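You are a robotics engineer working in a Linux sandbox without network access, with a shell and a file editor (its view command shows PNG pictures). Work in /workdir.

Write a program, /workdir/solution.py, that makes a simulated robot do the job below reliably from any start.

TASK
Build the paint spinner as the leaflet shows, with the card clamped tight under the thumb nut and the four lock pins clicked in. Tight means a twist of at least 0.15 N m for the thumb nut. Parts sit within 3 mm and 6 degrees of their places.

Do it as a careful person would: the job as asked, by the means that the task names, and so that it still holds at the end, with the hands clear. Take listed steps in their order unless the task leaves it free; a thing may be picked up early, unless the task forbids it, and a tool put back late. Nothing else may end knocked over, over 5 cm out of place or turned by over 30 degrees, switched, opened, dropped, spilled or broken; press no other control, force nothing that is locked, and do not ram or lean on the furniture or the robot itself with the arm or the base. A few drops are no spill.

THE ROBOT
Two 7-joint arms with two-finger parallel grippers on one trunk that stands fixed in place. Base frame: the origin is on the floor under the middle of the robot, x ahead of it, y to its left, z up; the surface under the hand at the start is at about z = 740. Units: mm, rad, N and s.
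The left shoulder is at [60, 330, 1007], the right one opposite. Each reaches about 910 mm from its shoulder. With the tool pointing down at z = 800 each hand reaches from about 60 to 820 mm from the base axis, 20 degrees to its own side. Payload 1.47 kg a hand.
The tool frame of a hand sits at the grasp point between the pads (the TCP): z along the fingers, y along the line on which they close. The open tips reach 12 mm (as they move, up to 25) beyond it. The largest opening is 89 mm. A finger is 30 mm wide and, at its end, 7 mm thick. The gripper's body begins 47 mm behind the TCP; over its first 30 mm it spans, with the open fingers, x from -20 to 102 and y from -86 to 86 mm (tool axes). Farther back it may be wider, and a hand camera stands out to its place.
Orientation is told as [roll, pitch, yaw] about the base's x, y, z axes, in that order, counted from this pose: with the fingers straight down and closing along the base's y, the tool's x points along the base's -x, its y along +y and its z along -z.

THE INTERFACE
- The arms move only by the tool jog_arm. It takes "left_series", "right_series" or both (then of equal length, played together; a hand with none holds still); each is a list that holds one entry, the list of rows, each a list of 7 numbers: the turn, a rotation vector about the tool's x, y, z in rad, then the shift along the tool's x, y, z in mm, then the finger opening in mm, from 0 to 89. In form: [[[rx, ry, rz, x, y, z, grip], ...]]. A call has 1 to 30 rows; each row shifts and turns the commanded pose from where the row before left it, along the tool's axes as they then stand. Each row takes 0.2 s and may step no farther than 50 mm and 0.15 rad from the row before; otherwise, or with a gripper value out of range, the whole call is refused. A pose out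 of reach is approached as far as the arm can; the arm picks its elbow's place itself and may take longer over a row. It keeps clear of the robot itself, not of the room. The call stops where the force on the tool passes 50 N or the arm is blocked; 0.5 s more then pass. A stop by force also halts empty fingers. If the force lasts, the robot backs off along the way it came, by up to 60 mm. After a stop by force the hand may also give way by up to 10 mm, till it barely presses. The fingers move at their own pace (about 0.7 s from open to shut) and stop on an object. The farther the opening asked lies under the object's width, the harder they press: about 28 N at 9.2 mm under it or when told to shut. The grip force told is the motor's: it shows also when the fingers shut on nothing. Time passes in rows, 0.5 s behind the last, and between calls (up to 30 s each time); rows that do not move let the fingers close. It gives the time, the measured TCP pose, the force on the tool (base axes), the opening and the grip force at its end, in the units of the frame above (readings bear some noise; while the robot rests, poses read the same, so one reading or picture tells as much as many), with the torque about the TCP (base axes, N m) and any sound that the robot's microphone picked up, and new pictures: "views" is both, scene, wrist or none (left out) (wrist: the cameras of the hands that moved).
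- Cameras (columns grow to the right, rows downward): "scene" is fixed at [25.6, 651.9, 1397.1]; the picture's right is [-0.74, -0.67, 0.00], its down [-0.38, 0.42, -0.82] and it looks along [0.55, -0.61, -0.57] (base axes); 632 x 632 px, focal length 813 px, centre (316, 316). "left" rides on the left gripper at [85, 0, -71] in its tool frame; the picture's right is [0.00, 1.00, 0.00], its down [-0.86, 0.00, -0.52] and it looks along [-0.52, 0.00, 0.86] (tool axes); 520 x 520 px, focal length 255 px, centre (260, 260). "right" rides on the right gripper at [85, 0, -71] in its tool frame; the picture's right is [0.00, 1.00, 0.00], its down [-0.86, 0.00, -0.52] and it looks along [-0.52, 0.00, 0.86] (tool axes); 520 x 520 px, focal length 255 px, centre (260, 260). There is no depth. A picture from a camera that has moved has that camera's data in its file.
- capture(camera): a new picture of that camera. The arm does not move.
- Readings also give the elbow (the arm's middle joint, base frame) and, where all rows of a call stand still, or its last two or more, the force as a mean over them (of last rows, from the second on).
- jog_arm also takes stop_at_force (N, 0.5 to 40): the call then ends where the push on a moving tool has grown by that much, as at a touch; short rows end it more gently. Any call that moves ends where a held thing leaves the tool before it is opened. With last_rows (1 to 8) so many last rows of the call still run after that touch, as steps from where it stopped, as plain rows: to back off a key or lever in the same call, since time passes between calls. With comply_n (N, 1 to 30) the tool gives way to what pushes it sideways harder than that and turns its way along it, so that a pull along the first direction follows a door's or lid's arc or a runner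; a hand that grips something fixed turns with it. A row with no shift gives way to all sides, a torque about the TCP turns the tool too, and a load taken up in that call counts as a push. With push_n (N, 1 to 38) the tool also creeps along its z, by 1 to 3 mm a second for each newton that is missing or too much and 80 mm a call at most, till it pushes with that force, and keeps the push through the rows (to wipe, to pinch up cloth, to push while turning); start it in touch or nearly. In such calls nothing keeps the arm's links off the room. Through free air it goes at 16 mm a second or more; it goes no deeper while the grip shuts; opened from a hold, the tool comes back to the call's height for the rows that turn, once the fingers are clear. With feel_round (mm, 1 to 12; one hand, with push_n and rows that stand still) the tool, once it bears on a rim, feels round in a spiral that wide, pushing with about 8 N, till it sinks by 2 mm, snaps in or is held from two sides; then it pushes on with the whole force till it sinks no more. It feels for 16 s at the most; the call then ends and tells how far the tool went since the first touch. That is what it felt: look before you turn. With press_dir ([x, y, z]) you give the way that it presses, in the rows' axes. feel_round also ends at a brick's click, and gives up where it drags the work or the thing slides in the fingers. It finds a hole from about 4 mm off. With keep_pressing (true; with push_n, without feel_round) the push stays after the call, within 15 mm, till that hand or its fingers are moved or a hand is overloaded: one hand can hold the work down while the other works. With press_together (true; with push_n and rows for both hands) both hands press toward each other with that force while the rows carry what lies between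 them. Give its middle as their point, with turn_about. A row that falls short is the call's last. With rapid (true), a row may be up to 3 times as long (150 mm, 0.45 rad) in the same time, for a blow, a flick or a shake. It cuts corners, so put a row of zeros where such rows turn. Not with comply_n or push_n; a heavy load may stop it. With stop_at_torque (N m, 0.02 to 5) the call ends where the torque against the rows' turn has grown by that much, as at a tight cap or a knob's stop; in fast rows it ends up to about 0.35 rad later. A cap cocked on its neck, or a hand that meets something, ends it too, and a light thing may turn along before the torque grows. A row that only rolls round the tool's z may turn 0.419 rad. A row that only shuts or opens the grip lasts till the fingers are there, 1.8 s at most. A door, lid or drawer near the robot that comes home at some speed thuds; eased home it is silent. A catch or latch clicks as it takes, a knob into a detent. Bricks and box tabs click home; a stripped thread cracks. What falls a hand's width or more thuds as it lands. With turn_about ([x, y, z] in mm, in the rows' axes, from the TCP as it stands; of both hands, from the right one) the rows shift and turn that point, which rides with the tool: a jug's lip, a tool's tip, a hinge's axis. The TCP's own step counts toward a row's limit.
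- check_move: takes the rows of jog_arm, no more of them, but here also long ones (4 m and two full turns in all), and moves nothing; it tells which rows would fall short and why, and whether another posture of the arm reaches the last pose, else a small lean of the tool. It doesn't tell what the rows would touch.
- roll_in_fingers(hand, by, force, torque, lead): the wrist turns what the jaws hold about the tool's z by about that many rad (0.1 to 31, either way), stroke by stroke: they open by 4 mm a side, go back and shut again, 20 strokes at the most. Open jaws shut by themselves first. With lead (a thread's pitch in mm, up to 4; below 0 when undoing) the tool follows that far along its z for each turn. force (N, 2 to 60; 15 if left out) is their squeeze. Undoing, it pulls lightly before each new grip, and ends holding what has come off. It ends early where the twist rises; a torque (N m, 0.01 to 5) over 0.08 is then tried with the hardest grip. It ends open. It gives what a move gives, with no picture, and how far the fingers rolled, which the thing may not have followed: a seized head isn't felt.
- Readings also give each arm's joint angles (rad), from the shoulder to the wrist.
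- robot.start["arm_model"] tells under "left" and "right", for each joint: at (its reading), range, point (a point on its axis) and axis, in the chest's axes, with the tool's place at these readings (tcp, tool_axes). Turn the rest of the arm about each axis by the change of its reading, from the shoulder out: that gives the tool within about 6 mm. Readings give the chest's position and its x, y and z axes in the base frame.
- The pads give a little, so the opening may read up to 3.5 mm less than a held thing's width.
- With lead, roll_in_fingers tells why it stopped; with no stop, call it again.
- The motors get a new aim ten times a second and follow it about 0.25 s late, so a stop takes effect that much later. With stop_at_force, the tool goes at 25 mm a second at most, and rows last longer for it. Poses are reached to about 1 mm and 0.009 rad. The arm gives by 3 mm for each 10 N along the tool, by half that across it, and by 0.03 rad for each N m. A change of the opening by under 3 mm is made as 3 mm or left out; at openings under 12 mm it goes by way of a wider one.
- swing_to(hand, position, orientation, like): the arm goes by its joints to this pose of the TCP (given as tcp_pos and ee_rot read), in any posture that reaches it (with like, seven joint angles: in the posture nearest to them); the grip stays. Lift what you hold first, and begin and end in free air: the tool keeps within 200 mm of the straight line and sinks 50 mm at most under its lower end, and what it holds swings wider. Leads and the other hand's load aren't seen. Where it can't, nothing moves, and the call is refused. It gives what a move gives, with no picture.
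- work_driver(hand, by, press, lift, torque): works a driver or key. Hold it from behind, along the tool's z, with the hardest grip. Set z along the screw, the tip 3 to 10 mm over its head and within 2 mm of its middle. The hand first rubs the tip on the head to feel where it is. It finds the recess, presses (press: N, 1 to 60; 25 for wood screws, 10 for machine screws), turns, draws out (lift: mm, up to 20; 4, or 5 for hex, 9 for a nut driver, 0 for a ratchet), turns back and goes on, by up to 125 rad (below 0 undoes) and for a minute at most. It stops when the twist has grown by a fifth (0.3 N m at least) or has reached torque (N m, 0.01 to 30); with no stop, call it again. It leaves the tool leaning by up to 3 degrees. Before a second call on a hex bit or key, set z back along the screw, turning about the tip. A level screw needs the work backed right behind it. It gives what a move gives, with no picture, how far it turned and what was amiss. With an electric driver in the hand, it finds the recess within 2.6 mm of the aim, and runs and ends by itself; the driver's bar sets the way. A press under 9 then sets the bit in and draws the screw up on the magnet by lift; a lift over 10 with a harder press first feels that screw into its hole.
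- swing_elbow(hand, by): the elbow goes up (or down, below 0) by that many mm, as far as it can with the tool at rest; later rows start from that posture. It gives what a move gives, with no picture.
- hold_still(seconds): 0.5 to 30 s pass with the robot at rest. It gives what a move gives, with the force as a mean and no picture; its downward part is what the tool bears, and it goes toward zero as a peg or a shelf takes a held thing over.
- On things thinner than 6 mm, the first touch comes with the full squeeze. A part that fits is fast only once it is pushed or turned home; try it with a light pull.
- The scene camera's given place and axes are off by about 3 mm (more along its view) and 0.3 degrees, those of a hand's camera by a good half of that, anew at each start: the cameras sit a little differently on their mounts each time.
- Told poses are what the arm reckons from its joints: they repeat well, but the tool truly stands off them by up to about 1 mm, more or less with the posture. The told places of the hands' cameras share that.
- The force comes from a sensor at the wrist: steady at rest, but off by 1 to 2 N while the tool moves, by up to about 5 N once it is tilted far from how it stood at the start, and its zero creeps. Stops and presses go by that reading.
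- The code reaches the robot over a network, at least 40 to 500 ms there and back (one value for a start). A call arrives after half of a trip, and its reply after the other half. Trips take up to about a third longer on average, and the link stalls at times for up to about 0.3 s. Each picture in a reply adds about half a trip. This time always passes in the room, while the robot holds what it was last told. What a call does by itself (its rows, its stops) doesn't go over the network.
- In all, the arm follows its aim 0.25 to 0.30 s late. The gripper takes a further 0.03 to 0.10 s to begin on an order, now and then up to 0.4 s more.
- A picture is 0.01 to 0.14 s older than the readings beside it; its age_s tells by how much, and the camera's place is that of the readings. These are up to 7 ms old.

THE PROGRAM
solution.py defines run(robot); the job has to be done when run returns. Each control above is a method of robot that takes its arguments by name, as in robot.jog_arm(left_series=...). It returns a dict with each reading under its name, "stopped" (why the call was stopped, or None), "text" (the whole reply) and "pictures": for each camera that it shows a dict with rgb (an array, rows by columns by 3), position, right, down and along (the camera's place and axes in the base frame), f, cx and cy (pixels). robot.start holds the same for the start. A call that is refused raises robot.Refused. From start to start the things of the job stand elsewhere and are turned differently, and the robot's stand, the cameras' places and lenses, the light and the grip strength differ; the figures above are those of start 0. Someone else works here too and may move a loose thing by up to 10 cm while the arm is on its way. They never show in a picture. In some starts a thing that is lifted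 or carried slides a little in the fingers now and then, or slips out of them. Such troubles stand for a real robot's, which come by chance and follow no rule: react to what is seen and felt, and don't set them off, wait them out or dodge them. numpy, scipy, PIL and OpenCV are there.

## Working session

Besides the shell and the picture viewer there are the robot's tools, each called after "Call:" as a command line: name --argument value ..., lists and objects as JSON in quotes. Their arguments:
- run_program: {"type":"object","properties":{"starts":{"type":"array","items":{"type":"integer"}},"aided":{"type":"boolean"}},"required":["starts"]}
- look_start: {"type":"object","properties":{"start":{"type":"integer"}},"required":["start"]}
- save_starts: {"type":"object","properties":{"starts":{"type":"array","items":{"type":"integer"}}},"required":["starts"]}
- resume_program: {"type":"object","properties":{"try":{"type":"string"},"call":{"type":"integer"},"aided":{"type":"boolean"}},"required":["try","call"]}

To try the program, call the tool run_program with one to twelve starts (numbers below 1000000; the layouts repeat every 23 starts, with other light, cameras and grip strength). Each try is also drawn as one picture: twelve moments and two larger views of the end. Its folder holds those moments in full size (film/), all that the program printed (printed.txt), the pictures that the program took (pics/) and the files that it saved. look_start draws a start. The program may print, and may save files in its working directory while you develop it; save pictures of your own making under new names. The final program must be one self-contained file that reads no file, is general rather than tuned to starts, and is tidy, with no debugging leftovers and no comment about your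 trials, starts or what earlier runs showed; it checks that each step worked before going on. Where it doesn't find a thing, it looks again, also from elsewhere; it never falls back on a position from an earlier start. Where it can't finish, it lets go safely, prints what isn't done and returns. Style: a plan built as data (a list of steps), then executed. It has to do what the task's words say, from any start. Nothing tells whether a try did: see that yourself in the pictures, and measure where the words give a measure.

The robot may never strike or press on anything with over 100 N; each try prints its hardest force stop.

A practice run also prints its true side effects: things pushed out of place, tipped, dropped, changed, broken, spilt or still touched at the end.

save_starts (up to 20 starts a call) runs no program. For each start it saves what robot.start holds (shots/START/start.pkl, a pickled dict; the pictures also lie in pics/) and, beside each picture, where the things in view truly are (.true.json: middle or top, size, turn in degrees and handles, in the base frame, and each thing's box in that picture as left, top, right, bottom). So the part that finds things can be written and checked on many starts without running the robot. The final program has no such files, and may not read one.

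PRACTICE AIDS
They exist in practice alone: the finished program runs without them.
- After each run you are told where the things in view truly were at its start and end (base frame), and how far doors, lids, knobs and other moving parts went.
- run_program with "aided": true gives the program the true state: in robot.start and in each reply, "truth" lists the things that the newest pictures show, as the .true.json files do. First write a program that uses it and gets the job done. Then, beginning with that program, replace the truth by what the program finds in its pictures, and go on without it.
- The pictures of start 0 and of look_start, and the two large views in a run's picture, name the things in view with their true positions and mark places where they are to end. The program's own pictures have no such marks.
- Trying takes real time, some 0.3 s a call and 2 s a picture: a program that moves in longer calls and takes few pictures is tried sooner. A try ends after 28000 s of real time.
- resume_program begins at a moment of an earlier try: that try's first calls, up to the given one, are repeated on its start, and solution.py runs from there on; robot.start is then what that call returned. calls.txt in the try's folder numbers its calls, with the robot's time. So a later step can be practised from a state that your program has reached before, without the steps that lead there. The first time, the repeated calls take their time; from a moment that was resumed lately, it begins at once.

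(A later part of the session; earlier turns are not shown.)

```bash
cd /workdir && cat dev/p7_build.py
```

```text
# ---------------------------------------------------------------- building the spinner

SITE_RADIUS = 105.0
THREAD_LEAD, NUT_DOWN = 1.75, 62.2
STROKE = 5.4
LOOSE, TIGHT_ENOUGH, TIGHT = 0.07, 0.175, 0.2
OFF_WALL = 8.0
HARDEST_PUSH = 44.0
HAND_OVER = vec(490, 0, 915)
LUGS = {"far left": rad(45), "far right": rad(-45), "near left": rad(135), "near right": rad(-135)}
OPPOSITE = dict(zip(LUGS, reversed(LUGS)))


def card_grasps(hands, card):
    """Flat grasps with one finger under the card's edge where it stands out from its rest."""
    part, dip, stances = PARTS["card"], rad(34), []
    for hand, toward, sign in itertools.product(hands, COMPASS, (1, -1)):
        rot, way = flat_axes(toward, dip, sign), heading(toward)
        edge = card.p - 51.5 * way - UP
        p = (edge + rot[:, 2] * (15.5 - tip_reach(part.opening)) +
             (math.sin(dip) * way + math.cos(dip) * UP) * part.opening / 2)
        stances.append(Stance(hand, p, rot, part.opening, 15 * hand.outward * way[1], -22 * way))
    return stances


def brake_stances(hands, card):
    """Flat poses in which a shut fingertip bears on the card near its edge."""
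    dip, stances = rad(16), []
    for hand, toward, sign in itertools.product(hands, COMPASS, (1, -1)):
        rot, way = flat_axes(toward, dip, sign), heading(toward)
        p = (card.p + 1.2 * UP - 44.5 * way - rot[:, 2] * tip_reach(0) +
             (math.sin(dip) * way + math.cos(dip) * UP) * 6.5)
        if hand.outward * way[1] < -0.5:
            stances.append(Stance(hand, p, rot, 0, 15 * hand.outward * way[1], 12 * UP - 30 * way))
    return stances


class Builder(Worker):
    """The steps of the job."""

    def __init__(self, robot):
        super().__init__(robot)
        self.site = None

    def seat_of(self, kind, turned=0.0):
        """A part where it belongs on the spinner."""
        tub = self.bench.part("tub") or self.bench.part("base")
        middle = tub if kind == "collar" else self.bench.part("base")
        return Thing(kind, vec(*middle.p[:2], TABLE + PARTS[kind].seat), spin(tub.yaw + turned))

    def watch_spinner(self, hand):
        """Looks at the spinner, and at the load if there is one."""
        other = hand.other
        view = hand.look().behind([gripper_at(other.p, other.rot, other.opening)], grow=4)
        if hand.load:
            self.check_load(hand, view)
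        if not self.bench.follow_spinner(view):
            raise Trouble("the spinner is not to be seen")
        return view

    def confirm(self, view, goal):
        """Checks that a view shows a part at its goal, and counts it to the spinner."""
        seen = fit([view], goal, (3, 3, 2, 0.03, 0.03, 0.05), (8, 5, 3, 2, 2))
        if seen.quality < 0.35:
            raise Trouble(f"the {goal.kind} is not to be seen on the spinner")
        if length(seen.p - goal.p) > 2.8 or angle_between(seen.rot, goal.rot) > rad(4):
            self.bench.things.append(seen)
            raise Trouble(f"the {goal.kind} does not sit right")
        level = fit([view], goal.at(vec(*seen.p[:2], goal.p[2])), reaches=(3, 2, 2))
        self.bench.built.append(level)

    # ---- getting ready

    def survey(self):
        for hand in self.hands:
            hand.move(*outlook(hand, *OUTLOOKS[0]))
        views = []
        for hand in self.hands:
            hand.align_camera([outlook(hand, 640, y, 1020, 28) for y in (340, 260)])
            for place in OUTLOOKS[::-1]:
                hand.move(*outlook(hand, *place))
                views.append(hand.look())
        self.bench.low, self.bench.high = table_extent(views)
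        leaflet = find_leaflet(views, self.bench.on_table)
        if leaflet is None:
            raise Trouble("the leaflet is not to be seen")
        self.bench.things = [leaflet]
        self.bench.review(views)
        for kind in ("pin holder", "card", "base"):
            self.find(kind)

    def site_cost(self, p):
        """How awkward it is to build at a place; None if the spinner can't stand there."""
        stretch = max(hand.chain.stretch(p + vec(lug, lug * hand.outward, 100), FINGERS_DOWN)
                      for hand in self.hands for lug in (0, 63))
        edge = p[0] - self.bench.low[0]
        if stretch > FULL_STRETCH or edge < 66:
            return None
        cost = strain(stretch) + 0.1 * abs(p[1]) + 0.6 * max(0.0, 100 - edge)
        for thing in self.bench.things:
            gap = distance_to(thing, p)
            if thing.kind in MOVABLE:
                cost += 20 * (gap < SITE_RADIUS and thing.kind != "base")
            elif thing.kind in ("card", "leaflet"):
                lugs_gap = min(distance_to(thing, p + HOLE_RADIUS * heading(a)) for a in LUGS.values())
                if gap < 78 or lugs_gap < 20:
                    return None
                cost += max(0.0, 100 - gap)
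            elif gap < 64:
                return None
        return cost

    def choose_site(self):
        """Picks a place for the spinner that both hands reach and that needs little clearing."""
        places = [vec(x, y, TABLE) for x in range(440, 700, 5) for y in range(-260, 261, 10)]
        sites = [(cost, p) for p in places if (cost := self.site_cost(p)) is not None]
        if not sites:
            raise Trouble("there is no room to build")
        self.site = min(sites, key=lambda site: site[0])[1]

    def is_in_the_way(self, thing, site, margin):
        """Whether a thing lies on the site, or where the spinner will keep the hands from it."""
        gap, height = distance_to(thing, site), min(90.0, PARTS[thing.kind].seat + 35)
        if not margin < gap < 260:
            return gap <= margin
        spinner = Thing("spinner", site, shape=Shape("dark", [prism(circle(margin - 18), 0, height)]))
        fixed, stances = self.bench.fixed(), grasps(self.hands, thing)
        return (not choose(stances, self.bench.relief([spinner, *fixed]), stretch=EASY_STRETCH)
                and choose(stances, self.bench.relief(fixed)) is not None)

    def clear_site(self, but):
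        base = self.bench.part("base")
        site, margin = (base.p, SITE_RADIUS - 12) if base else (self.site, SITE_RADIUS)
        self.keep_free = [Thing("site", site, shape=Shape("dark", [prism(circle(135), 0, 90)]))]
        for thing in sorted(self.bench.things, key=lambda thing: -thing.shape.whole.top):
            if (thing.kind in MOVABLE and thing.kind != but and thing in self.bench.things
                    and self.is_in_the_way(thing, site, margin)):
                self.set_aside(thing)

    # ---- the parts, bottom up

    def place_base(self):
        self.clear_site(but="base")
        hand = self.take(self.find("base"))
        stances = placings(hand, "base", self.site, step=QUARTER)
        base = self.set_down(hand, choose(stances, self.bench.relief()))
        self.sight(hand, base)
        if base.distance(self.site) > 8:
            raise Trouble("the base is not on its place")
        self.bench.things.remove(base)
        self.bench.built.append(base)

    def seat(self, kind):
        """Puts a part that is held from above on the spinner."""
        if kind == "tub":
            self.clear_site(but="tub")
        hand = self.take_for(self.find(kind), grasps if kind in RINGS else upright_grasps, self.hands)
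        part, goal = PARTS[kind], self.seat_of(kind)
        stance = choose(placings(hand, kind, goal.p, goal.yaw, step=goal.shape.period or rad(15), lift=60),
                        self.bench.relief(self.bench.things))
        if not stance:
            raise Trouble(f"the {hand.side} hand can't bring the {kind} to the spinner")
        turned = stance.goal.yaw - goal.yaw
        aside = 2 * level_part(stance.goal.p - stance.p) if goal.shape.period else np.zeros(3)
        self.travel(hand, stance.p + aside + (part.entry + 45) * UP, stance.rot)
        self.watch_spinner(hand)
        p, rot = hand.pose_for(self.seat_of(kind, turned))
        self.travel(hand, p + (part.entry + 45) * UP, rot)
        hand.move(p + (part.entry + 8) * UP, pace=15.0)
        self.check_load(hand, hand.look())
        self.lower_in(hand, self.seat_of(kind, turned), part.entry, min(3.5, part.entry / 2))
        self.let_go(hand, 45 * UP)
        view = hand.look() if goal.shape.period else self.watch_spinner(hand)
        self.confirm(view, self.seat_of(kind, turned))

    def take_card(self, hand):
        card = self.find("card")
        self.inspect(hand, card)
        stance = self.make_way(card_grasps([hand], card), but=[card, *self.bench.of("card rest")])
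        hand.grip = stance.opening
        self.travel(hand, stance.p + stance.way_in + 12 * UP, stance.rot)
        hand.move(stance.p + stance.way_in, pace=4.0, stop_at_force=4.0)
        hand.settle(stance.p + stance.way_in, stance.rot)
        if card.distance(fit([hand.look()], card, reaches=(12, 6, 3, 2)).p) > 5:
            raise Trouble("the card is not where it was")
        hand.move(stance.p, pace=3.0, stop_at_force=3.0)
        hand.set_grip(0)
        start, rot = hand.aim, hand.aim_rot
        level = unit(np.cross(rot[:, 2], UP))
        hand.play([(start + 28 * t * UP, turn(level * rad(16) * t) @ rot) for t in np.linspace(0.1, 1, 10)])
        hand.move(hand.aim + 40 * UP, turn(level * rad(8)) @ hand.aim_rot)
        hand.load, hand.load_width = card_in_fingers(rot), 0.0
        self.bench.things.remove(card)

    def place_card(self):
        """One hand threads the card on the stud while the other's camera guides it."""
        hand = next((hand for hand in self.hands if hand.load), None)
        if hand is None:
            card = self.find("card")
            hand = self.make_way(card_grasps(self.hands, card), but=[card, *self.bench.of("card rest")]).hand
            self.take_card(hand)
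        viewer, goal = hand.other, self.seat_of("card")
        stances = []
        for toward, sign in itertools.product(COMPASS, (1, -1)):
            rot = flat_axes(toward, rad(10), sign)
            if rot[2] @ hand.load.rot[:, 2] > 0 and hand.outward * math.sin(toward) < -0.5:
                stances.append(Stance(hand, goal.p - rot @ hand.load.p, rot, 13,
                                      15 * hand.outward * math.sin(toward), 40 * UP))
        stance = self.make_way(stances, but=self.bench.built)
        way = unit(level_part(stance.rot[:, 2]))
        rot = tool_axes(azimuth_of(-way), rad(25))
        self.park(viewer)
        self.travel(hand, stance.p - 110 * way + 45 * UP, stance.rot)
        viewer.grip = 0.0
        self.travel(viewer, vec(*goal.p[:2], TABLE + 240) + 45 * way - rot @ viewer.mount, rot)
        view = self.watch_spinner(viewer)
        platter = fit([view.behind([hand.held()])], self.bench.part("platter"))
        goal.p[:2] = platter.p[:2]
        hand.move(goal.p - stance.rot @ hand.load.p + 45 * UP)
        for _ in range(2):
            hand.settle(goal.p - stance.rot @ hand.load.p + 26 * UP, stance.rot)
            view = viewer.look().behind([gripper_at(hand.p, hand.rot, 0)], grow=5)
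            seen = fit([view], hand.held(), (6, 6, 3, 0.05, 0.05, 0.05), (16, 8, 4, 2, 2))
            if seen.quality < 0.4:
                hand.load = None
                raise Trouble("the card is not in the fingers")
            hand.hold(seen)
        self.lower_in(hand, goal.at(goal.p + 6 * UP, stance.rot @ hand.load.rot), 13.0, 8.0, force=2.0)
        self.let_go(hand, -30 * way)
        hand.shift(-20 * way + 40 * UP)
        self.confirm(viewer.look(), goal)

    def watch_nut(self, hand):
        """Measures the nut on the stud, and gives it."""
        view, nut = self.watch_spinner(hand), self.bench.part("nut")
        height = fit([view], nut, (0.3, 0.3, 8, 0, 0, 0), (12, 6, 3, 2)).p[2]
        height = next((end for end in (TABLE + NUT_DOWN, TABLE + PARTS["nut"].seat)
                       if abs(end - height) < 3.5), height)
        seen = fit([view], nut.at(vec(*nut.p[:2], height)), reaches=(4, 2, 2))
        if seen.quality < 0.35:
            raise Trouble("the nut is not to be seen on the stud")
        nut.p = seen.p
        return nut

    def tighten_nut(self):
        """One hand keeps the platter from spinning while the other screws the nut down."""
        brake = self.make_way(brake_stances(self.hands, self.bench.part("card")), but=self.bench.built)
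        holder, turner = brake.hand, brake.hand.other
        self.park(turner)
        holder.grip, turner.grip = 0.0, 40.0
        self.travel(holder, brake.p + brake.way_in, brake.rot)
        self.travel(turner, self.bench.part("nut").p + 60 * UP, tool_axes(0.0))
        card = self.bench.part("card")
        brake.p = brake.p - card.p
        nut = self.watch_nut(turner)
        brake.p = brake.p + card.p
        holder.move(brake.p + brake.way_in)
        holder.move(brake.p + 5 * UP, pace=6.0, stop_at_force=4.0)
        twist = 0.0
        for push in (9.0, 11.0, 13.0, 15.0):
            if twist < LOOSE:
                self.run_down(turner, brake, nut)
            if twist < TIGHT:
                twist = max(twist, self.pull_tight(turner, brake, nut, push))
        holder.shift(brake.way_in)
        turner.shift(45 * UP)
        if self.watch_nut(turner).p[2] > TABLE + NUT_DOWN or twist < TIGHT_ENOUGH:
            raise Trouble("the nut is not tight")

    @staticmethod
    def grip_nut(turner, brake, nut):
        """Takes hold of the nut, then sets the brake lightly on the card."""
        if abs(turner.set_grip(0) - PARTS["nut"].width) > 2.5:
            raise Trouble("the fingers missed the nut")
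        brake.hand.shift(-10 * UP, pace=1.0, stop_at_force=2.0)

    def run_down(self, turner, brake, nut):
        """Turns the nut stroke by stroke till it bears on the card."""
        sense = np.sign(turner.chain.axes[6] @ turner.chain.tool[:, 2])
        turner.roll(-sense * turner.joints[6] - STROKE / 2)
        home = turner.aim_rot
        for _ in range(16):
            turner.settle(nut.p + (3 + tip_reach(32)) * UP, home, within=0.5)
            self.grip_nut(turner, brake, nut)
            brake.hand.shift(-2 * UP)
            sink = min(THREAD_LEAD * STROKE / (2 * math.pi), nut.p[2] - TABLE - NUT_DOWN)
            stopped = turner.roll(STROKE, sink, stop_at_torque=0.08)
            turned = rotvec_of(home.T @ turner.rot)[2] % (2 * math.pi) if stopped else STROKE
            nut.p[2] -= sink * turned / STROKE
            brake.hand.move(brake.p + 5 * UP)
            turner.set_grip(40)
            turner.roll(-turned)
            if stopped:
                return

    def pull_tight(self, turner, brake, nut, push):
        """Turns the nut on in small steps against a firm brake; gives the twist that it reached."""
        sense = np.sign(turner.chain.axes[6] @ turner.chain.tool[:, 2])
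        across = wrap(azimuth_of(turner.aim_rot[:, 1]) - azimuth_of(brake.rot[:, 2]) - 0.25, math.pi)
        turner.roll(wrap(across + sense * turner.joints[6], math.pi) - sense * turner.joints[6])
        middle = nut.p + (3 + tip_reach(32)) * UP
        turner.settle(middle, turner.aim_rot)
        turner.rest(1.0)
        slack = turner.read("wrist_torque")[2]
        self.grip_nut(turner, brake, nut)
        turner.shift(-3 * UP)
        brake.hand.press(push)
        twists = [0.0]
        while len(twists) < (14 if max(twists) > LOOSE else 7) and min(twists[-2:]) < TIGHT:
            turner.roll(0.08 if twists[-1] < 0.11 else 0.05)
            turner.rest()
            twists.append(turner.read("wrist_torque")[2] - slack)
        brake.hand.shift(18 * UP)
        brake.hand.take_over()
        brake.hand.move(brake.p + 5 * UP)
        turner.settle(middle, turner.aim_rot)
        turner.set_grip(40)
        return max(map(min, twists, twists[1:]))

    # ---- the lock pins

    def hole(self, lug):
        """A lug's hole, and the tool axes with which fingers fit beside the collar's wall there."""
        collar = self.bench.part("collar")
        azimuth = LUGS[lug] + wrap(collar.yaw, QUARTER)
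        spared = np.clip(np.clip(azimuth, -2.05, 2.05) - azimuth, -0.3, 0.3)
        return (vec(*collar.p[:2], TABLE + PARTS["pin"].seat) + HOLE_RADIUS * heading(azimuth),
                tool_axes(azimuth + spared))

    def pin_in(self, lug):
        hole = self.hole(lug)[0]
        return next((thing for thing in self.bench.built
                     if thing.kind == "pin" and thing.distance(hole) < 10), None)

    def fetch_pin(self, hand):
        """Takes a pin by its shank, first bringing one into the hand's reach if need be."""
        self.find("pin")
        for ways, hands in ((shank_grasps, [hand]), (grasps, self.hands)):
            stances = {stance: pin for pin in self.bench.of("pin") for stance in ways(hands, pin)}
            stance = choose(stances, self.bench.relief(self.bench.fixed()))
            if stance:
                return self.take_for(stances[stance], shank_grasps, [hand])
        pin = self.find("pin")
        self.inspect(self.hands[int(pin.p[1] < 0)], pin)
        raise Trouble("no hand can get at a pin")

    def pass_pin(self, giver):
        """Hands a pin over, so that the other hand holds it by its head, shank ahead."""
        taker = giver.other
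        rot = tool_axes(np.sign(giver.load.rot[0, 0]) * giver.outward * QUARTER, rad(45), -giver.outward * QUARTER)
        self.travel(giver, HAND_OVER - rot @ giver.load.p, rot)
        self.check_load(giver, giver.look())
        pin = giver.held()

        def pose(back=0.0, aside=0.0):
            rot = tool_axes(0.0, rad(45), giver.outward * QUARTER)
            rot = turn_between(rot[:, 2], pin.rot[:, 0]) @ rot
            return pin.p + rot @ vec(OFF_WALL - aside, 0, -2.3 - tip_reach(13) - back), rot

        taker.grip = 26.0
        self.travel(taker, *pose(35, 70))
        views = [taker.look()]
        taker.move(*pose(25))
        views.append(taker.look())
        pin = fit(views, pin, (4, 4, 4, 0.03, 0.03, 0.03), (12, 6, 3, 2, 2))
        if pin.quality < 0.35:
            raise Trouble("the pin is not to be seen in the other hand")
        taker.move(*pose(12), pace=8.0)
        if taker.move(*pose(), pace=3.0, stop_at_force=4.0):
            raise Trouble("the fingers met something at the pin")
        taker.settle(*pose())
        if abs(taker.set_grip(0) - 13) > 2.5:
            taker.set_grip(26)
            taker.move(*pose(35))
            raise Trouble("the fingers missed the pin's head")
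        self.let_go(giver)
        self.note_load(taker, pin)
        self.park(giver)

    def touch_lug(self, hand, lug):
        """Sets shut fingertips on a lug, or on the pin in it, ready to push."""
        hole, rot = self.hole(lug)
        offset = OFF_WALL * rot[:, 0] + tip_reach(0) * UP
        hand.grip = 22.0
        if not hand.is_at(hole + offset + 40 * UP, rot, within=15):
            self.travel(hand, hole + offset + 40 * UP, rot)
        view, pin = self.watch_spinner(hand), self.pin_in(lug)
        top = self.hole(lug)[0]
        if pin:
            seen = fit([view], pin, (1, 1, 2, 0.02, 0.02, 0), (8, 5, 3, 2, 2))
            if seen.quality < 0.3:
                self.bench.built.remove(pin)
                raise Trouble(f"the {lug} pin is not in its hole")
            top = vec(*top[:2], pin.p[2] + PIN_HEAD)
        hand.set_grip(0)
        hand.settle(top + offset + 3 * UP, rot)
        push = Push(hand)
        if not hand.shift(-8 * UP, pace=0.5, stop_at_force=1.5):
            raise Trouble(f"the fingers missed the {lug} lug")
        return push

    def bear_down(self, push, brace, force, lowest):
        """Pushes till a force, a height or a snap, the brace keeping the tub from tipping.

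        Gives how far the hand sank under load.
        """
        loaded = []
        for _ in range(28):
            now = push.force[2]
            if now > force:
                break
            reply = self.rig.move_together({push.hand: push.aim_for(now + (4 if 1 < now < 38 else 2.5)),
                                            brace.hand: brace.aim_for(0.5 * now + 2.5)})
            if "snap" in reply["text"] or push.hand.p[2] < lowest:
                return PIN_SHANK
            if push.force[2] > 2.5:
                loaded.append(push.hand.p[2])
            if reply["stopped"]:
                break
        return loaded[0] - loaded[-1] if loaded else 0.0

    def ease_off(self, *pushes):
        self.rig.move_together({push.hand: (push.hand.p, push.rot) for push in pushes})

    def stand_pin(self, hand, lug):
        """Starts the pin that a hand holds in a lug's hole; gives the brace on the opposite lug."""
        def pose():
            hole, rot = self.hole(lug)
            axes = rot @ hand.load.rot
            return hand.pose_for(Thing("pin", hole, turn_between(axes[:, 0], -UP) @ axes))

        p, rot = pose()
        self.travel(hand, p + 55 * UP, rot)
        brace = self.touch_lug(hand.other, OPPOSITE[lug])
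        self.watch_spinner(hand)
        hand.move(pose()[0] + 20 * UP, pace=12.0)
        self.watch_spinner(hand)
        p, rot = pose()
        hand.settle(p + (PIN_SHANK + 2) * UP, rot)
        push, lowest = Push(hand), p[2] + 2.5
        for radius in (0.0, 1.5, 2.0, 2.5, 2.0, 3.0):
            if radius:
                self.bear_down(push, brace, 4.0, lowest)
                push.feel_round(radius)
            sunk = self.bear_down(push, brace, 13.0, lowest)
            if 1.3 < sunk < PIN_SHANK:
                sunk += self.bear_down(push, brace, 24.0, lowest)
            self.ease_off(push, brace)
            self.feel_load(hand)
            if sunk > 2.0 and hand.p[2] < p[2] + PIN_SHANK - 3.0:
                self.bench.built.append(self.let_go(hand, 30 * UP))
                return brace
        for each in self.hands:
            each.shift(40 * UP)
        raise Trouble("the pin does not go in")

    def lock(self, lug):
        """Puts a pin in a lug and presses it till it clicks."""
        hand, snaps = self.hands[SIDES.index(lug.split()[1])], self.rig.snaps
        if self.pin_in(lug):
            brace = self.touch_lug(hand.other, OPPOSITE[lug])
        else:
            if not hand.load:
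                self.pass_pin(self.fetch_pin(hand.other))
            brace = self.stand_pin(hand, lug)
        push = self.touch_lug(hand, lug)
        pin, home = self.pin_in(lug), self.hole(lug)[0][2]
        force = HARDEST_PUSH if self.rig.snaps == snaps else 8.0
        self.bear_down(push, brace, force, home + PIN_HEAD + tip_reach(0) - 1.5)
        self.ease_off(push, brace)
        pin.p[2] = max(home, hand.p[2] - tip_reach(0) - PIN_HEAD)
        for each in self.hands:
            each.shift(40 * UP)
        if pin.p[2] > home + 1.8:
            raise Trouble("the pin has not clicked in")

    # ---- after troubles, and at the end

    def recover(self):
        """Frees the hands after a step went wrong; what can't be put down as it lay stays in them."""
        self.in_the_works = []
        for hand in self.hands:
            hand.take_over()
            if hand.load and hand.opening < hand.load_width - 3:
                hand.load = None
            if not hand.load and hand.opening > hand.grip + 2:
                hand.set_grip(min(hand.opening + 10, WIDE_OPEN))
        for hand in self.hands:
            if hand.load and hand.load.rot[2, 2] < -0.5:
                self.park(hand.other)
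                self.put_aside(hand)
            if hand.twisted and not hand.load and self.site is not None:
                self.park(hand)
        if not self.bench.loads():
            for pin in self.bench.of("standing pin"):
                self.lay_down(self.take(pin, steep_grasps))

    def give_up(self):
        """Puts down what the hands hold and takes them away, as far as that works."""
        with reported():
            self.recover()
        for hand in self.hands:
            if hand.load:
                with reported():
                    self.lay_down(hand)
        with reported():
            self.withdraw()

    def withdraw(self):
        for hand in self.hands:
            self.park(hand)
        for hand in self.hands:
            self.travel(hand, *outlook(hand, 430, 160, 1020, 0))


def card_in_fingers(rot):
    """The card in the tool frame after a flat grasp with these tool axes."""
    up = vec(0, np.sign(rot[2, 1]), 0)
    return Thing("card", vec(0, 0, 60) - 0.6 * up, turn_between(UP, up))


# ---------------------------------------------------------------- the plan

Step = namedtuple("Step", "name action arguments")
PLAN = [
    Step("look over the table", Builder.survey, ()),
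    Step("choose a place to build", Builder.choose_site, ()),
    Step("stand the base there", Builder.place_base, ()),
    Step("put the drip tub on the boss", Builder.seat, ("tub",)),
    Step("put the bearing on the spindle", Builder.seat, ("bearing",)),
    Step("put the platter on the bearing", Builder.seat, ("platter",)),
    Step("put the card on the stud", Builder.place_card, ()),
    Step("put the thumb nut on the stud", Builder.seat, ("nut",)),
    Step("tighten the thumb nut", Builder.tighten_nut, ()),
    Step("put the splash collar on the tub", Builder.seat, ("collar",)),
    *(Step(f"click a pin into the {lug} lug", Builder.lock, (lug,)) for lug in LUGS),
    Step("take the hands away", Builder.withdraw, ()),
]
ATTEMPTS = 5


def carry_out(builder, step):
    """Does a step, trying again after troubles; tells whether it worked."""
    for _ in range(ATTEMPTS):
        with reported(f"{step.name}: "):
            builder.recover()
            step.action(builder, *step.arguments)
            return True
    return False


def run(robot):
    builder = Builder(robot)
    for index, step in enumerate(PLAN):
        if not carry_out(builder, step):
            builder.give_up()
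            print("Not done:", "; ".join(step.name for step in PLAN[index:]))
            return
    print("The paint spinner is built.")
```

```bash
cd /workdir && cat dev/p2_hand.py dev/p3_shapes.py
```

```text
# ---------------------------------------------------------------- the robot

WRIST_BEND = 0.4


class Rig:
    """The robot with its newest readings."""

    def __init__(self, robot):
        self.robot, self.reading = robot, dict(robot.start)
        self.hands = [Hand(self, side) for side in SIDES]
        self.snaps = 0

    def call(self, name, **arguments):
        try:
            reply = getattr(self.robot, name)(**arguments)
        except self.robot.Refused as refusal:
            raise Refusal(f"{name} was refused: {refusal}") from refusal
        self.reading.update(reply)
        self.snaps += "snap" in reply["text"]
        if reply.get("stopped"):
            for hand in self.hands:
                hand.take_over()
        return reply

    def move_together(self, stops):
        """Takes both hands a short way to their stops at once; gives the reply."""
        series = {}
        for hand, (p, rot) in stops.items():
            count = 4
            poses = [(hand.aim + (p - hand.aim) * min(1, row / count), rot) for row in range(1, count + 3)]
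            series[hand.side + "_series"] = [hand.rows_for(poses)]
        for hand, stop in stops.items():
            hand.aim, hand.aim_rot = stop
        return self.call("jog_arm", **series)


class Hand:
    """One arm with its gripper and camera; load is what it holds, in the tool frame."""

    def __init__(self, rig, side):
        self.rig, self.side = rig, side
        self.outward = 1.0 if side == "left" else -1.0
        start = rig.reading
        self.chain = Chain(start["arm_model"][side], np.array(start["chest position"]),
                           start["chest axes"])
        self.mount = (np.array(start["pictures"][side]["position"]) - self.p) @ self.rot
        self.grip, self.load, self.load_width = WIDE_OPEN, None, 0.0
        self.take_over()

    def read(self, name):
        return np.array(self.rig.reading[f"{self.side}_{name}"], float)

    @property
    def other(self):
        return self.rig.hands[1 - SIDES.index(self.side)]

    @property
    def p(self):
        return self.read("tcp_pos")

    @property
    def rot(self):
        return Rotation.from_euler("xyz", self.read("ee_rot")).as_matrix() @ FINGERS_DOWN

    @property
    def joints(self):
        return self.read("joint angles")

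    @property
    def opening(self):
        return float(self.read("grip_width"))

    @property
    def twisted(self):
        """Whether the arm has drifted far from its elbow-up posture."""
        return abs(self.joints[2]) > 1.1 or abs(self.joints[4]) > 1.5

    def is_at(self, p, rot, within=4.0):
        return length(self.p - p) < within and angle_between(self.rot, rot) < within / 100

    def take_over(self):
        """Goes on from the measured pose instead of the commanded one."""
        self.aim, self.aim_rot = self.p, self.rot

    def hold(self, thing):
        self.load = thing.at((thing.p - self.p) @ self.rot, self.rot.T @ thing.rot)

    def held(self):
        return self.load.at(self.p + self.rot @ self.load.p, self.rot @ self.load.rot)

    def pose_for(self, goal):
        """The pose that puts the load where the goal is."""
        rot = goal.rot @ self.load.rot.T
        return goal.p - rot @ self.load.p, rot

    def route(self, stops, pace=35.0):
        """Poses for rows through the stops, rolling the way round that the last joint allows."""
        poses, start, q = [], (self.aim, self.aim_rot), self.joints
        for stop in stops:
            best = None
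            for long_way in (False, True):
                leg = poses_between(start, stop, pace, long_way)
                end, over = q, 0.0
                for pose in leg[::-3][::-1]:
                    end = self.chain.solve(end, *pose, rounds=5)[0]
                    over = max(over, abs(end[6]) - self.chain.high[6])
                if best is None or over < best[0]:
                    best = over, leg, end
                if over < 0.02 or angle_between(start[1], stop[1]) < 0.2:
                    break
            poses += best[1]
            start, q = stop, best[2]
        return poses

    def strays(self, q):
        """Whether the arm hangs low or sticks out to the side at these joint angles."""
        elbow, wrist = self.chain.forward(q)[2][3:5]
        return (self.outward * elbow[1] > max(430, self.outward * wrist[1] - 20)
                or elbow[2] < TABLE + 340 or wrist[2] < TABLE + 110)

    def easy_rows(self, poses):
        """How many of the poses the arm will run through with its elbow up and its wrist bent."""
        q = self.joints
        for count, pose in enumerate(poses):
            q = self.chain.solve(q, *pose, rounds=5)[0]
            if self.strays(q) or abs(q[5]) < WRIST_BEND:
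                return count
        return len(poses)

    def follow(self, poses):
        """Runs through poses in free air, raising the elbow wherever it strays."""
        while poses:
            count = max(2, self.easy_rows(poses))
            stopped = self.play(poses[:count])
            if stopped:
                raise Trouble(f"the {self.side} hand was stopped: {stopped}")
            poses = poses[count:]
            if self.strays(self.joints):
                self.rig.call("swing_elbow", hand=self.side, by=300)

    def rows_for(self, poses):
        rows, p0, rot0 = [], self.aim, self.aim_rot
        for p1, rot1 in poses:
            rows.append([float(v) for v in (*rotvec_of(rot0.T @ rot1), *((p1 - p0) @ rot0), self.grip)])
            p0, rot0 = p1, rot1
        return rows

    def jog(self, rows, **options):
        return self.rig.call("jog_arm", **{self.side + "_series": [rows]}, **options)

    def play(self, poses, **options):
        """Runs through the poses; tells why it stopped, if it did."""
        while poses:
            poses = poses_between((self.aim, self.aim_rot), poses[0], 45.0) + poses[1:]
            part, poses = poses[:30], poses[30:]
            stopped = self.jog(self.rows_for(part), **options)["stopped"]
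            if stopped:
                return stopped
            self.aim, self.aim_rot = part[-1]
            if not self.is_at(*part[-1], within=9) or {"push_n", "comply_n"} & {*options}:
                self.take_over()
        return None

    def move(self, p, rot=None, pace=35.0, **options):
        stop = (np.array(p, float), self.aim_rot if rot is None else rot)
        return self.play(self.route([stop], pace), **options)

    def shift(self, step, pace=20.0, **options):
        return self.move(self.aim + step, pace=pace, **options)

    def roll(self, angle, sink=0.0, **options):
        """Turns about the tool's axis and moves along it."""
        count = max(1, math.ceil(abs(angle) / 0.3))
        return self.play([(self.aim + self.aim_rot[:, 2] * sink * t, self.aim_rot @ spin(angle * t))
                          for t in np.arange(1, count + 1) / count], **options)

    def settle(self, p, rot, within=0.6):
        """Brings the measured pose onto the wanted one, making up for the arm's lasting error."""
        for _ in range(4):
            miss, twist = p - self.p, rotvec_of(rot @ self.rot.T)
            if length(miss[:2]) < within and abs(miss[2]) < 2 * within and length(twist) < 0.007:
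                return
            share = 1.0 if length(miss) > 2 else 0.6
            if self.move(self.aim + share * miss, turn(twist) @ self.aim_rot, pace=12.0):
                break
        if not self.is_at(p, rot):
            raise Trouble(f"the {self.side} hand can't reach its pose")

    def press(self, force):
        """Pushes straight down and keeps pushing."""
        self.play([(self.aim, self.aim_rot)] * 10, push_n=force, keep_pressing=True,
                  press_dir=(-UP @ self.aim_rot).tolist())

    def swing(self, p, rot):
        """Goes to a pose by the joints, into the elbow-up posture."""
        angles = Rotation.from_matrix(rot @ FINGERS_DOWN).as_euler("xyz")
        self.rig.call("swing_to", hand=self.side, position=p.tolist(), orientation=angles.tolist(),
                      like=self.chain.posture(p, rot)[0].tolist())
        self.take_over()

        self.grip = float(opening)
        self.jog([[0.0] * 6 + [self.grip]])
        return self.opening

    def rest(self, seconds=0.5):
        """Waits; gives the mean force on the tool."""
        self.rig.call("hold_still", seconds=seconds)
        return self.read("force")

    def picture(self):
        self.rest()
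        picture = self.rig.call("capture", camera=self.side)["pictures"][self.side]
        return picture, np.array([picture[name] for name in ("right", "down", "along")], float)

    def look(self):
        picture, axes = self.picture()
        view = View(picture, self.p + self.rot @ self.mount, axes)
        view.hidden[435:] = True
        return view.behind([gripper_at(self.p, self.rot, self.opening, own=True)], grow=3)

    def align_camera(self, poses):
        """Finds where the camera truly sits from where it sees the open fingertips."""
        views = []
        for pose in poses:
            self.move(*pose)
            picture, axes = self.picture()
            views.append(View(picture, self.mount, axes @ self.rot))
            views[-1].hidden[372:] = True
        tips = Thing("fingertips", np.zeros(3), shape=Shape("dark", fingertips(self.opening)))
        tips = fit(views, tips, (2, 2, 2, 0, 0, 0), (12, 6, 3, 2))
        if tips.quality < 0.3:
            raise Trouble(f"the {self.side} camera doesn't show its fingertips")
        self.mount = self.mount - tips.p


class Push:
    """A hand that is to bear straight down on the spot right under it.

    Under load the arm gives way upward and away from its shoulder; the aims make up for both.
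    """

    def __init__(self, hand):
        self.hand, self.zero = hand, hand.rest()
        self.spot, self.rot = hand.p, hand.rot

    @property
    def force(self):
        return self.hand.read("force") - self.zero

    def feel_round(self, radius):
        """Slides round the spot in a widening and narrowing spiral."""
        hand = self.hand
        hand.play([(hand.aim + radius * math.sin(math.pi * t) * heading(6 * math.pi * t), hand.aim_rot)
                   for t in np.linspace(0, 1, 30)])

    def aim_for(self, wanted):
        """The next aim on the way to a push of that many newtons."""
        hand, force = self.hand, self.force
        more = np.clip(wanted - force[2], -8, 4)
        drift = level_part(hand.p - self.spot - 0.3 * force)
        give = 0.55 * UP + 0.2 * unit(level_part(hand.p - hand.chain.shoulder)) * (force[2] > 1.5)
        return hand.aim - 0.7 * drift - more * give, turn(0.7 * rotvec_of(self.rot @ hand.rot.T)) @ hand.aim_rot


# ---------------------------------------------------------------- shapes

def circle(radius, count=36, x=0.0):
    angles = 2 * math.pi * np.arange(count) / count
    radius = radius * 3 / (2 + math.cos(math.pi / count) ** 2)
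    return np.c_[x + radius * np.cos(angles), radius * np.sin(angles)]


def oblong(x0, x1, y0, y1):
    return np.array([[x1, y1], [x0, y1], [x0, y0], [x1, y0]], float)


def prism(outline, z0, z1):
    """The corners of a convex solid."""
    return np.vstack([np.c_[outline, np.full(len(outline), z)] for z in (z0, z1)])


def box(x0, x1, y0, y1, z0, z1):
    return prism(oblong(x0, x1, y0, y1), z0, z1)


def ring(outer, inner, z0, z1):
    """A plate with a hole, as convex solids."""
    return [prism(np.array([outer[i - 1], outer[i], inner[i], inner[i - 1]]), z0, z1)
            for i in range(len(outer))]


def square(half, count):
    points = circle(1.0, count)
    return half * points / np.abs(points).max(axis=1, keepdims=True)


def lugs(z0, z1):
    half = np.array([[90.9, 0], [90.9, 4.9], [85.4, 11], [81, 11], [64, 11], [64, 4.9]], float)
    outer = np.vstack([half, [[64, 0]], half[:0:-1] * (1, -1)])
    lug = ring(outer, circle(3.25, 12, HOLE_RADIUS), z0, z1)
    return [solid @ spin(rad(angle)).T for angle in (45, 135, 225, 315) for solid in lug]


def fingertips(opening):
    """The ends of both fingers in the tool frame, as the hand's camera sees them."""
    end, gap = tip_reach(opening) - 1.1, opening / 2 + 0.2

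    def plate(half, top, corner, y0, y1):
        edge = [(half, end - 26), (half, top - corner), (half - 0.3 * corner, top - 0.3 * corner),
                (half - corner, top)]
        return np.array([(s * x, y, z) for x, z in edge for s in (1, -1) for y in (y0, y1)])

    finger = [plate(15.2, end, 2.5, gap + 1.8, gap + 7.1), plate(14.7, end - 0.9, 2.9, gap, gap + 1.8),
              box(-8, 8.6, gap + 3, gap + 13, end - 26, end - 9.7)]
    return [solid * (1, s, 1) for solid in finger for s in (1, -1)]


def gripper_boxes(opening):
    """The gripper with its camera and wrist in the tool frame, as x, y and z ranges."""
    end, gap = tip_reach(opening), opening / 2
    finger = [(-15, 15, gap, gap + 7, end - 42, end),
              (-8, 8, gap, gap + 13, end - 42, end - 7),
              (-18, 18, gap, gap + 22, end - 54, end - 36),
              (-18, 18, 8, gap + 36, -50, end - 52),
              (-20, 20, 8, 52 + 0.4 * opening, -80, end - 60)]
    boxes = finger + [(x0, x1, -y1, -y0, z0, z1) for x0, x1, y0, y1, z0, z1 in finger]
    return np.array(boxes + [(-30, 30, -50, 50, -85, -47), (-38, 38, -54, 54, -150, -70),
                             (-58, 0, -17, 17, -125, -82), (30, 80, -10, 10, -140, -85),
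                             (72, 112, -17, 17, -102, -64), (-48, 48, -48, 48, -330, -140)], float)


@functools.lru_cache(maxsize=None)
def gripper_points(opening):
    """Points all over the gripper's surface, in the tool frame."""
    faces = []
    for ranges in gripper_boxes(opening):
        ticks = [np.linspace(a, b, math.ceil((b - a) / 6) + 1) for a, b in ranges.reshape(3, 2)]
        grid = np.stack(np.meshgrid(*ticks), axis=-1)
        outside = np.ones(grid.shape[:3], bool)
        outside[1:-1, 1:-1, 1:-1] = False
        faces.append(grid[outside])
    return np.vstack(faces)


class Shape:
    """Convex solids of one colour; period is the turn after which they look the same.

    bulk are the solids that take up room, where these are not just those that show in the colour;
    rough is how far the true outline strays from the solids'.
    """

    def __init__(self, colour, solids, period=None, bulk=(), rough=0.0):
        self.colour, self.period, self.rough = colour, period, rough
        self.corners = np.vstack(solids)
        cuts = np.cumsum([0] + [len(solid) for solid in solids])
        self.solids = [slice(a, b) for a, b in zip(cuts, cuts[1:])]
        self.top = self.corners[:, 2].max()
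        self.middle = (self.corners[:, 2].min() + self.top) / 2
        self.radius = np.hypot(*self.corners[:, :2].T).max()
        self.whole = Shape(colour, bulk) if bulk else self


HOLE_RADIUS = 80.9
PIN_HEAD, PIN_SHANK = 11.3, 10.0
PIN = [prism(circle(6.55, 16), -PIN_HEAD, 0),
       np.vstack([prism(circle(2.45, 12), 0, 8.6), prism(circle(1.8, 12), 8.6, PIN_SHANK)])]
SPINDLE = prism(circle(4, 12), 34, 56)
BEARING_TOP = ring(circle(11.7, 24), circle(4.3, 24), 9.5, 10)
SHAPES = {
    "leaflet": Shape("pale", [np.vstack([box(-96, -94, -210, 210, 0, 1),
                                         box(38, 40, -210, 210, 264, 265)])], 2 * math.pi,
                     [box(-97 + 9.6 * i, 97, -210, 210, 0, 19 * (i + 1)) for i in range(14)]),
    "tub": Shape("teal", ring(circle(66.05, 48), circle(63, 48), 0, 30) + lugs(24, 30) +
                 ring(circle(65, 24), square(19, 24), 0, 4.5), QUARTER),
    "collar": Shape("yellow", ring(circle(66.2, 48), circle(62.8, 48), 5.5, 38.7) + lugs(5.5, 9.3) +
                    ring(circle(63, 48), circle(59.6, 48), 0, 7), QUARTER),
    "card": Shape("white", ring(circle(51.5), circle(6.3), 0, 1.2)),
    "base": Shape("pale", [np.vstack([prism(circle(59.6), 13, 13.2), prism(circle(50.3), 14, 22)]),
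                           prism(circle(18, 12), 22, 34)],
                  bulk=[np.vstack([prism(circle(60), 0, 13.2), prism(circle(50.3), 14, 22)]),
                        box(-18, 18, -18, 18, 22, 34), SPINDLE]),
    "platter": Shape("black", [prism(circle(49.6), 14.6, 16.6)],
                     bulk=[prism(circle(10, 12), 0, 15), prism(circle(49.6), 14.6, 16.6),
                           prism(circle(6, 12), 16, 34)]),
    "pin holder": Shape("wood", [box(-72.3, 72.3, -19.5, 19.5, 0, 16)], math.pi),
    "platter rest": Shape("wood", [prism(circle(34.6), 0, 8.2), prism(circle(3, 8), 8, 18)]),
    "card rest": Shape("wood", [prism(circle(39), 0, 18)]),
    "nut": Shape("red", [prism(circle(15.4, 24), 0.5, 14.5)], rough=0.8),
    "pin": Shape("blue", [solid @ turn(vec(0, QUARTER, 0)).T for solid in PIN], 2 * math.pi),
    "standing pin": Shape("blue", [solid + PIN_HEAD * UP for solid in PIN]),
    "bearing": Shape("pale", BEARING_TOP, bulk=[prism(circle(12, 24), 0, 10)]),
    "bearing from close by": Shape("grey", BEARING_TOP),
    "boss": Shape("grey", [np.vstack([box(-18, 18, -18, 18, 32, 32), box(-16, 16, -16, 16, 34, 34)])],
                  QUARTER),
}


class Thing:
    """A shape at a pose; p is the middle of its foot, or of a pin's shoulder."""

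    def __init__(self, kind, p, rot=None, shape=None):
        self.kind, self.shape = kind, shape or SHAPES[kind]
        self.p = np.array(p, float)
        self.rot = np.eye(3) if rot is None else rot
        self.quality = 0.0

    @property
    def yaw(self):
        return azimuth_of(self.rot[:, 0])

    @property
    def tilt(self):
        return math.acos(min(1.0, self.rot[2, 2]))

    def at(self, p, rot=None):
        return Thing(self.kind, p, self.rot if rot is None else rot, self.shape)

    def whole(self):
        return Thing(self.kind, self.p, self.rot, self.shape.whole)

    def corners(self):
        return self.shape.corners @ self.rot.T + self.p

    def distance(self, p):
        return length((self.p - p)[:2])


def gripper_at(p, rot, opening, own=False):
    """A gripper as a thing that hides others; its own camera sees only the fingers."""
    boxes = gripper_boxes(opening)[:10 if own else None]
    return Thing("gripper", p, rot, Shape("dark", [box(*ranges) for ranges in boxes]))
```

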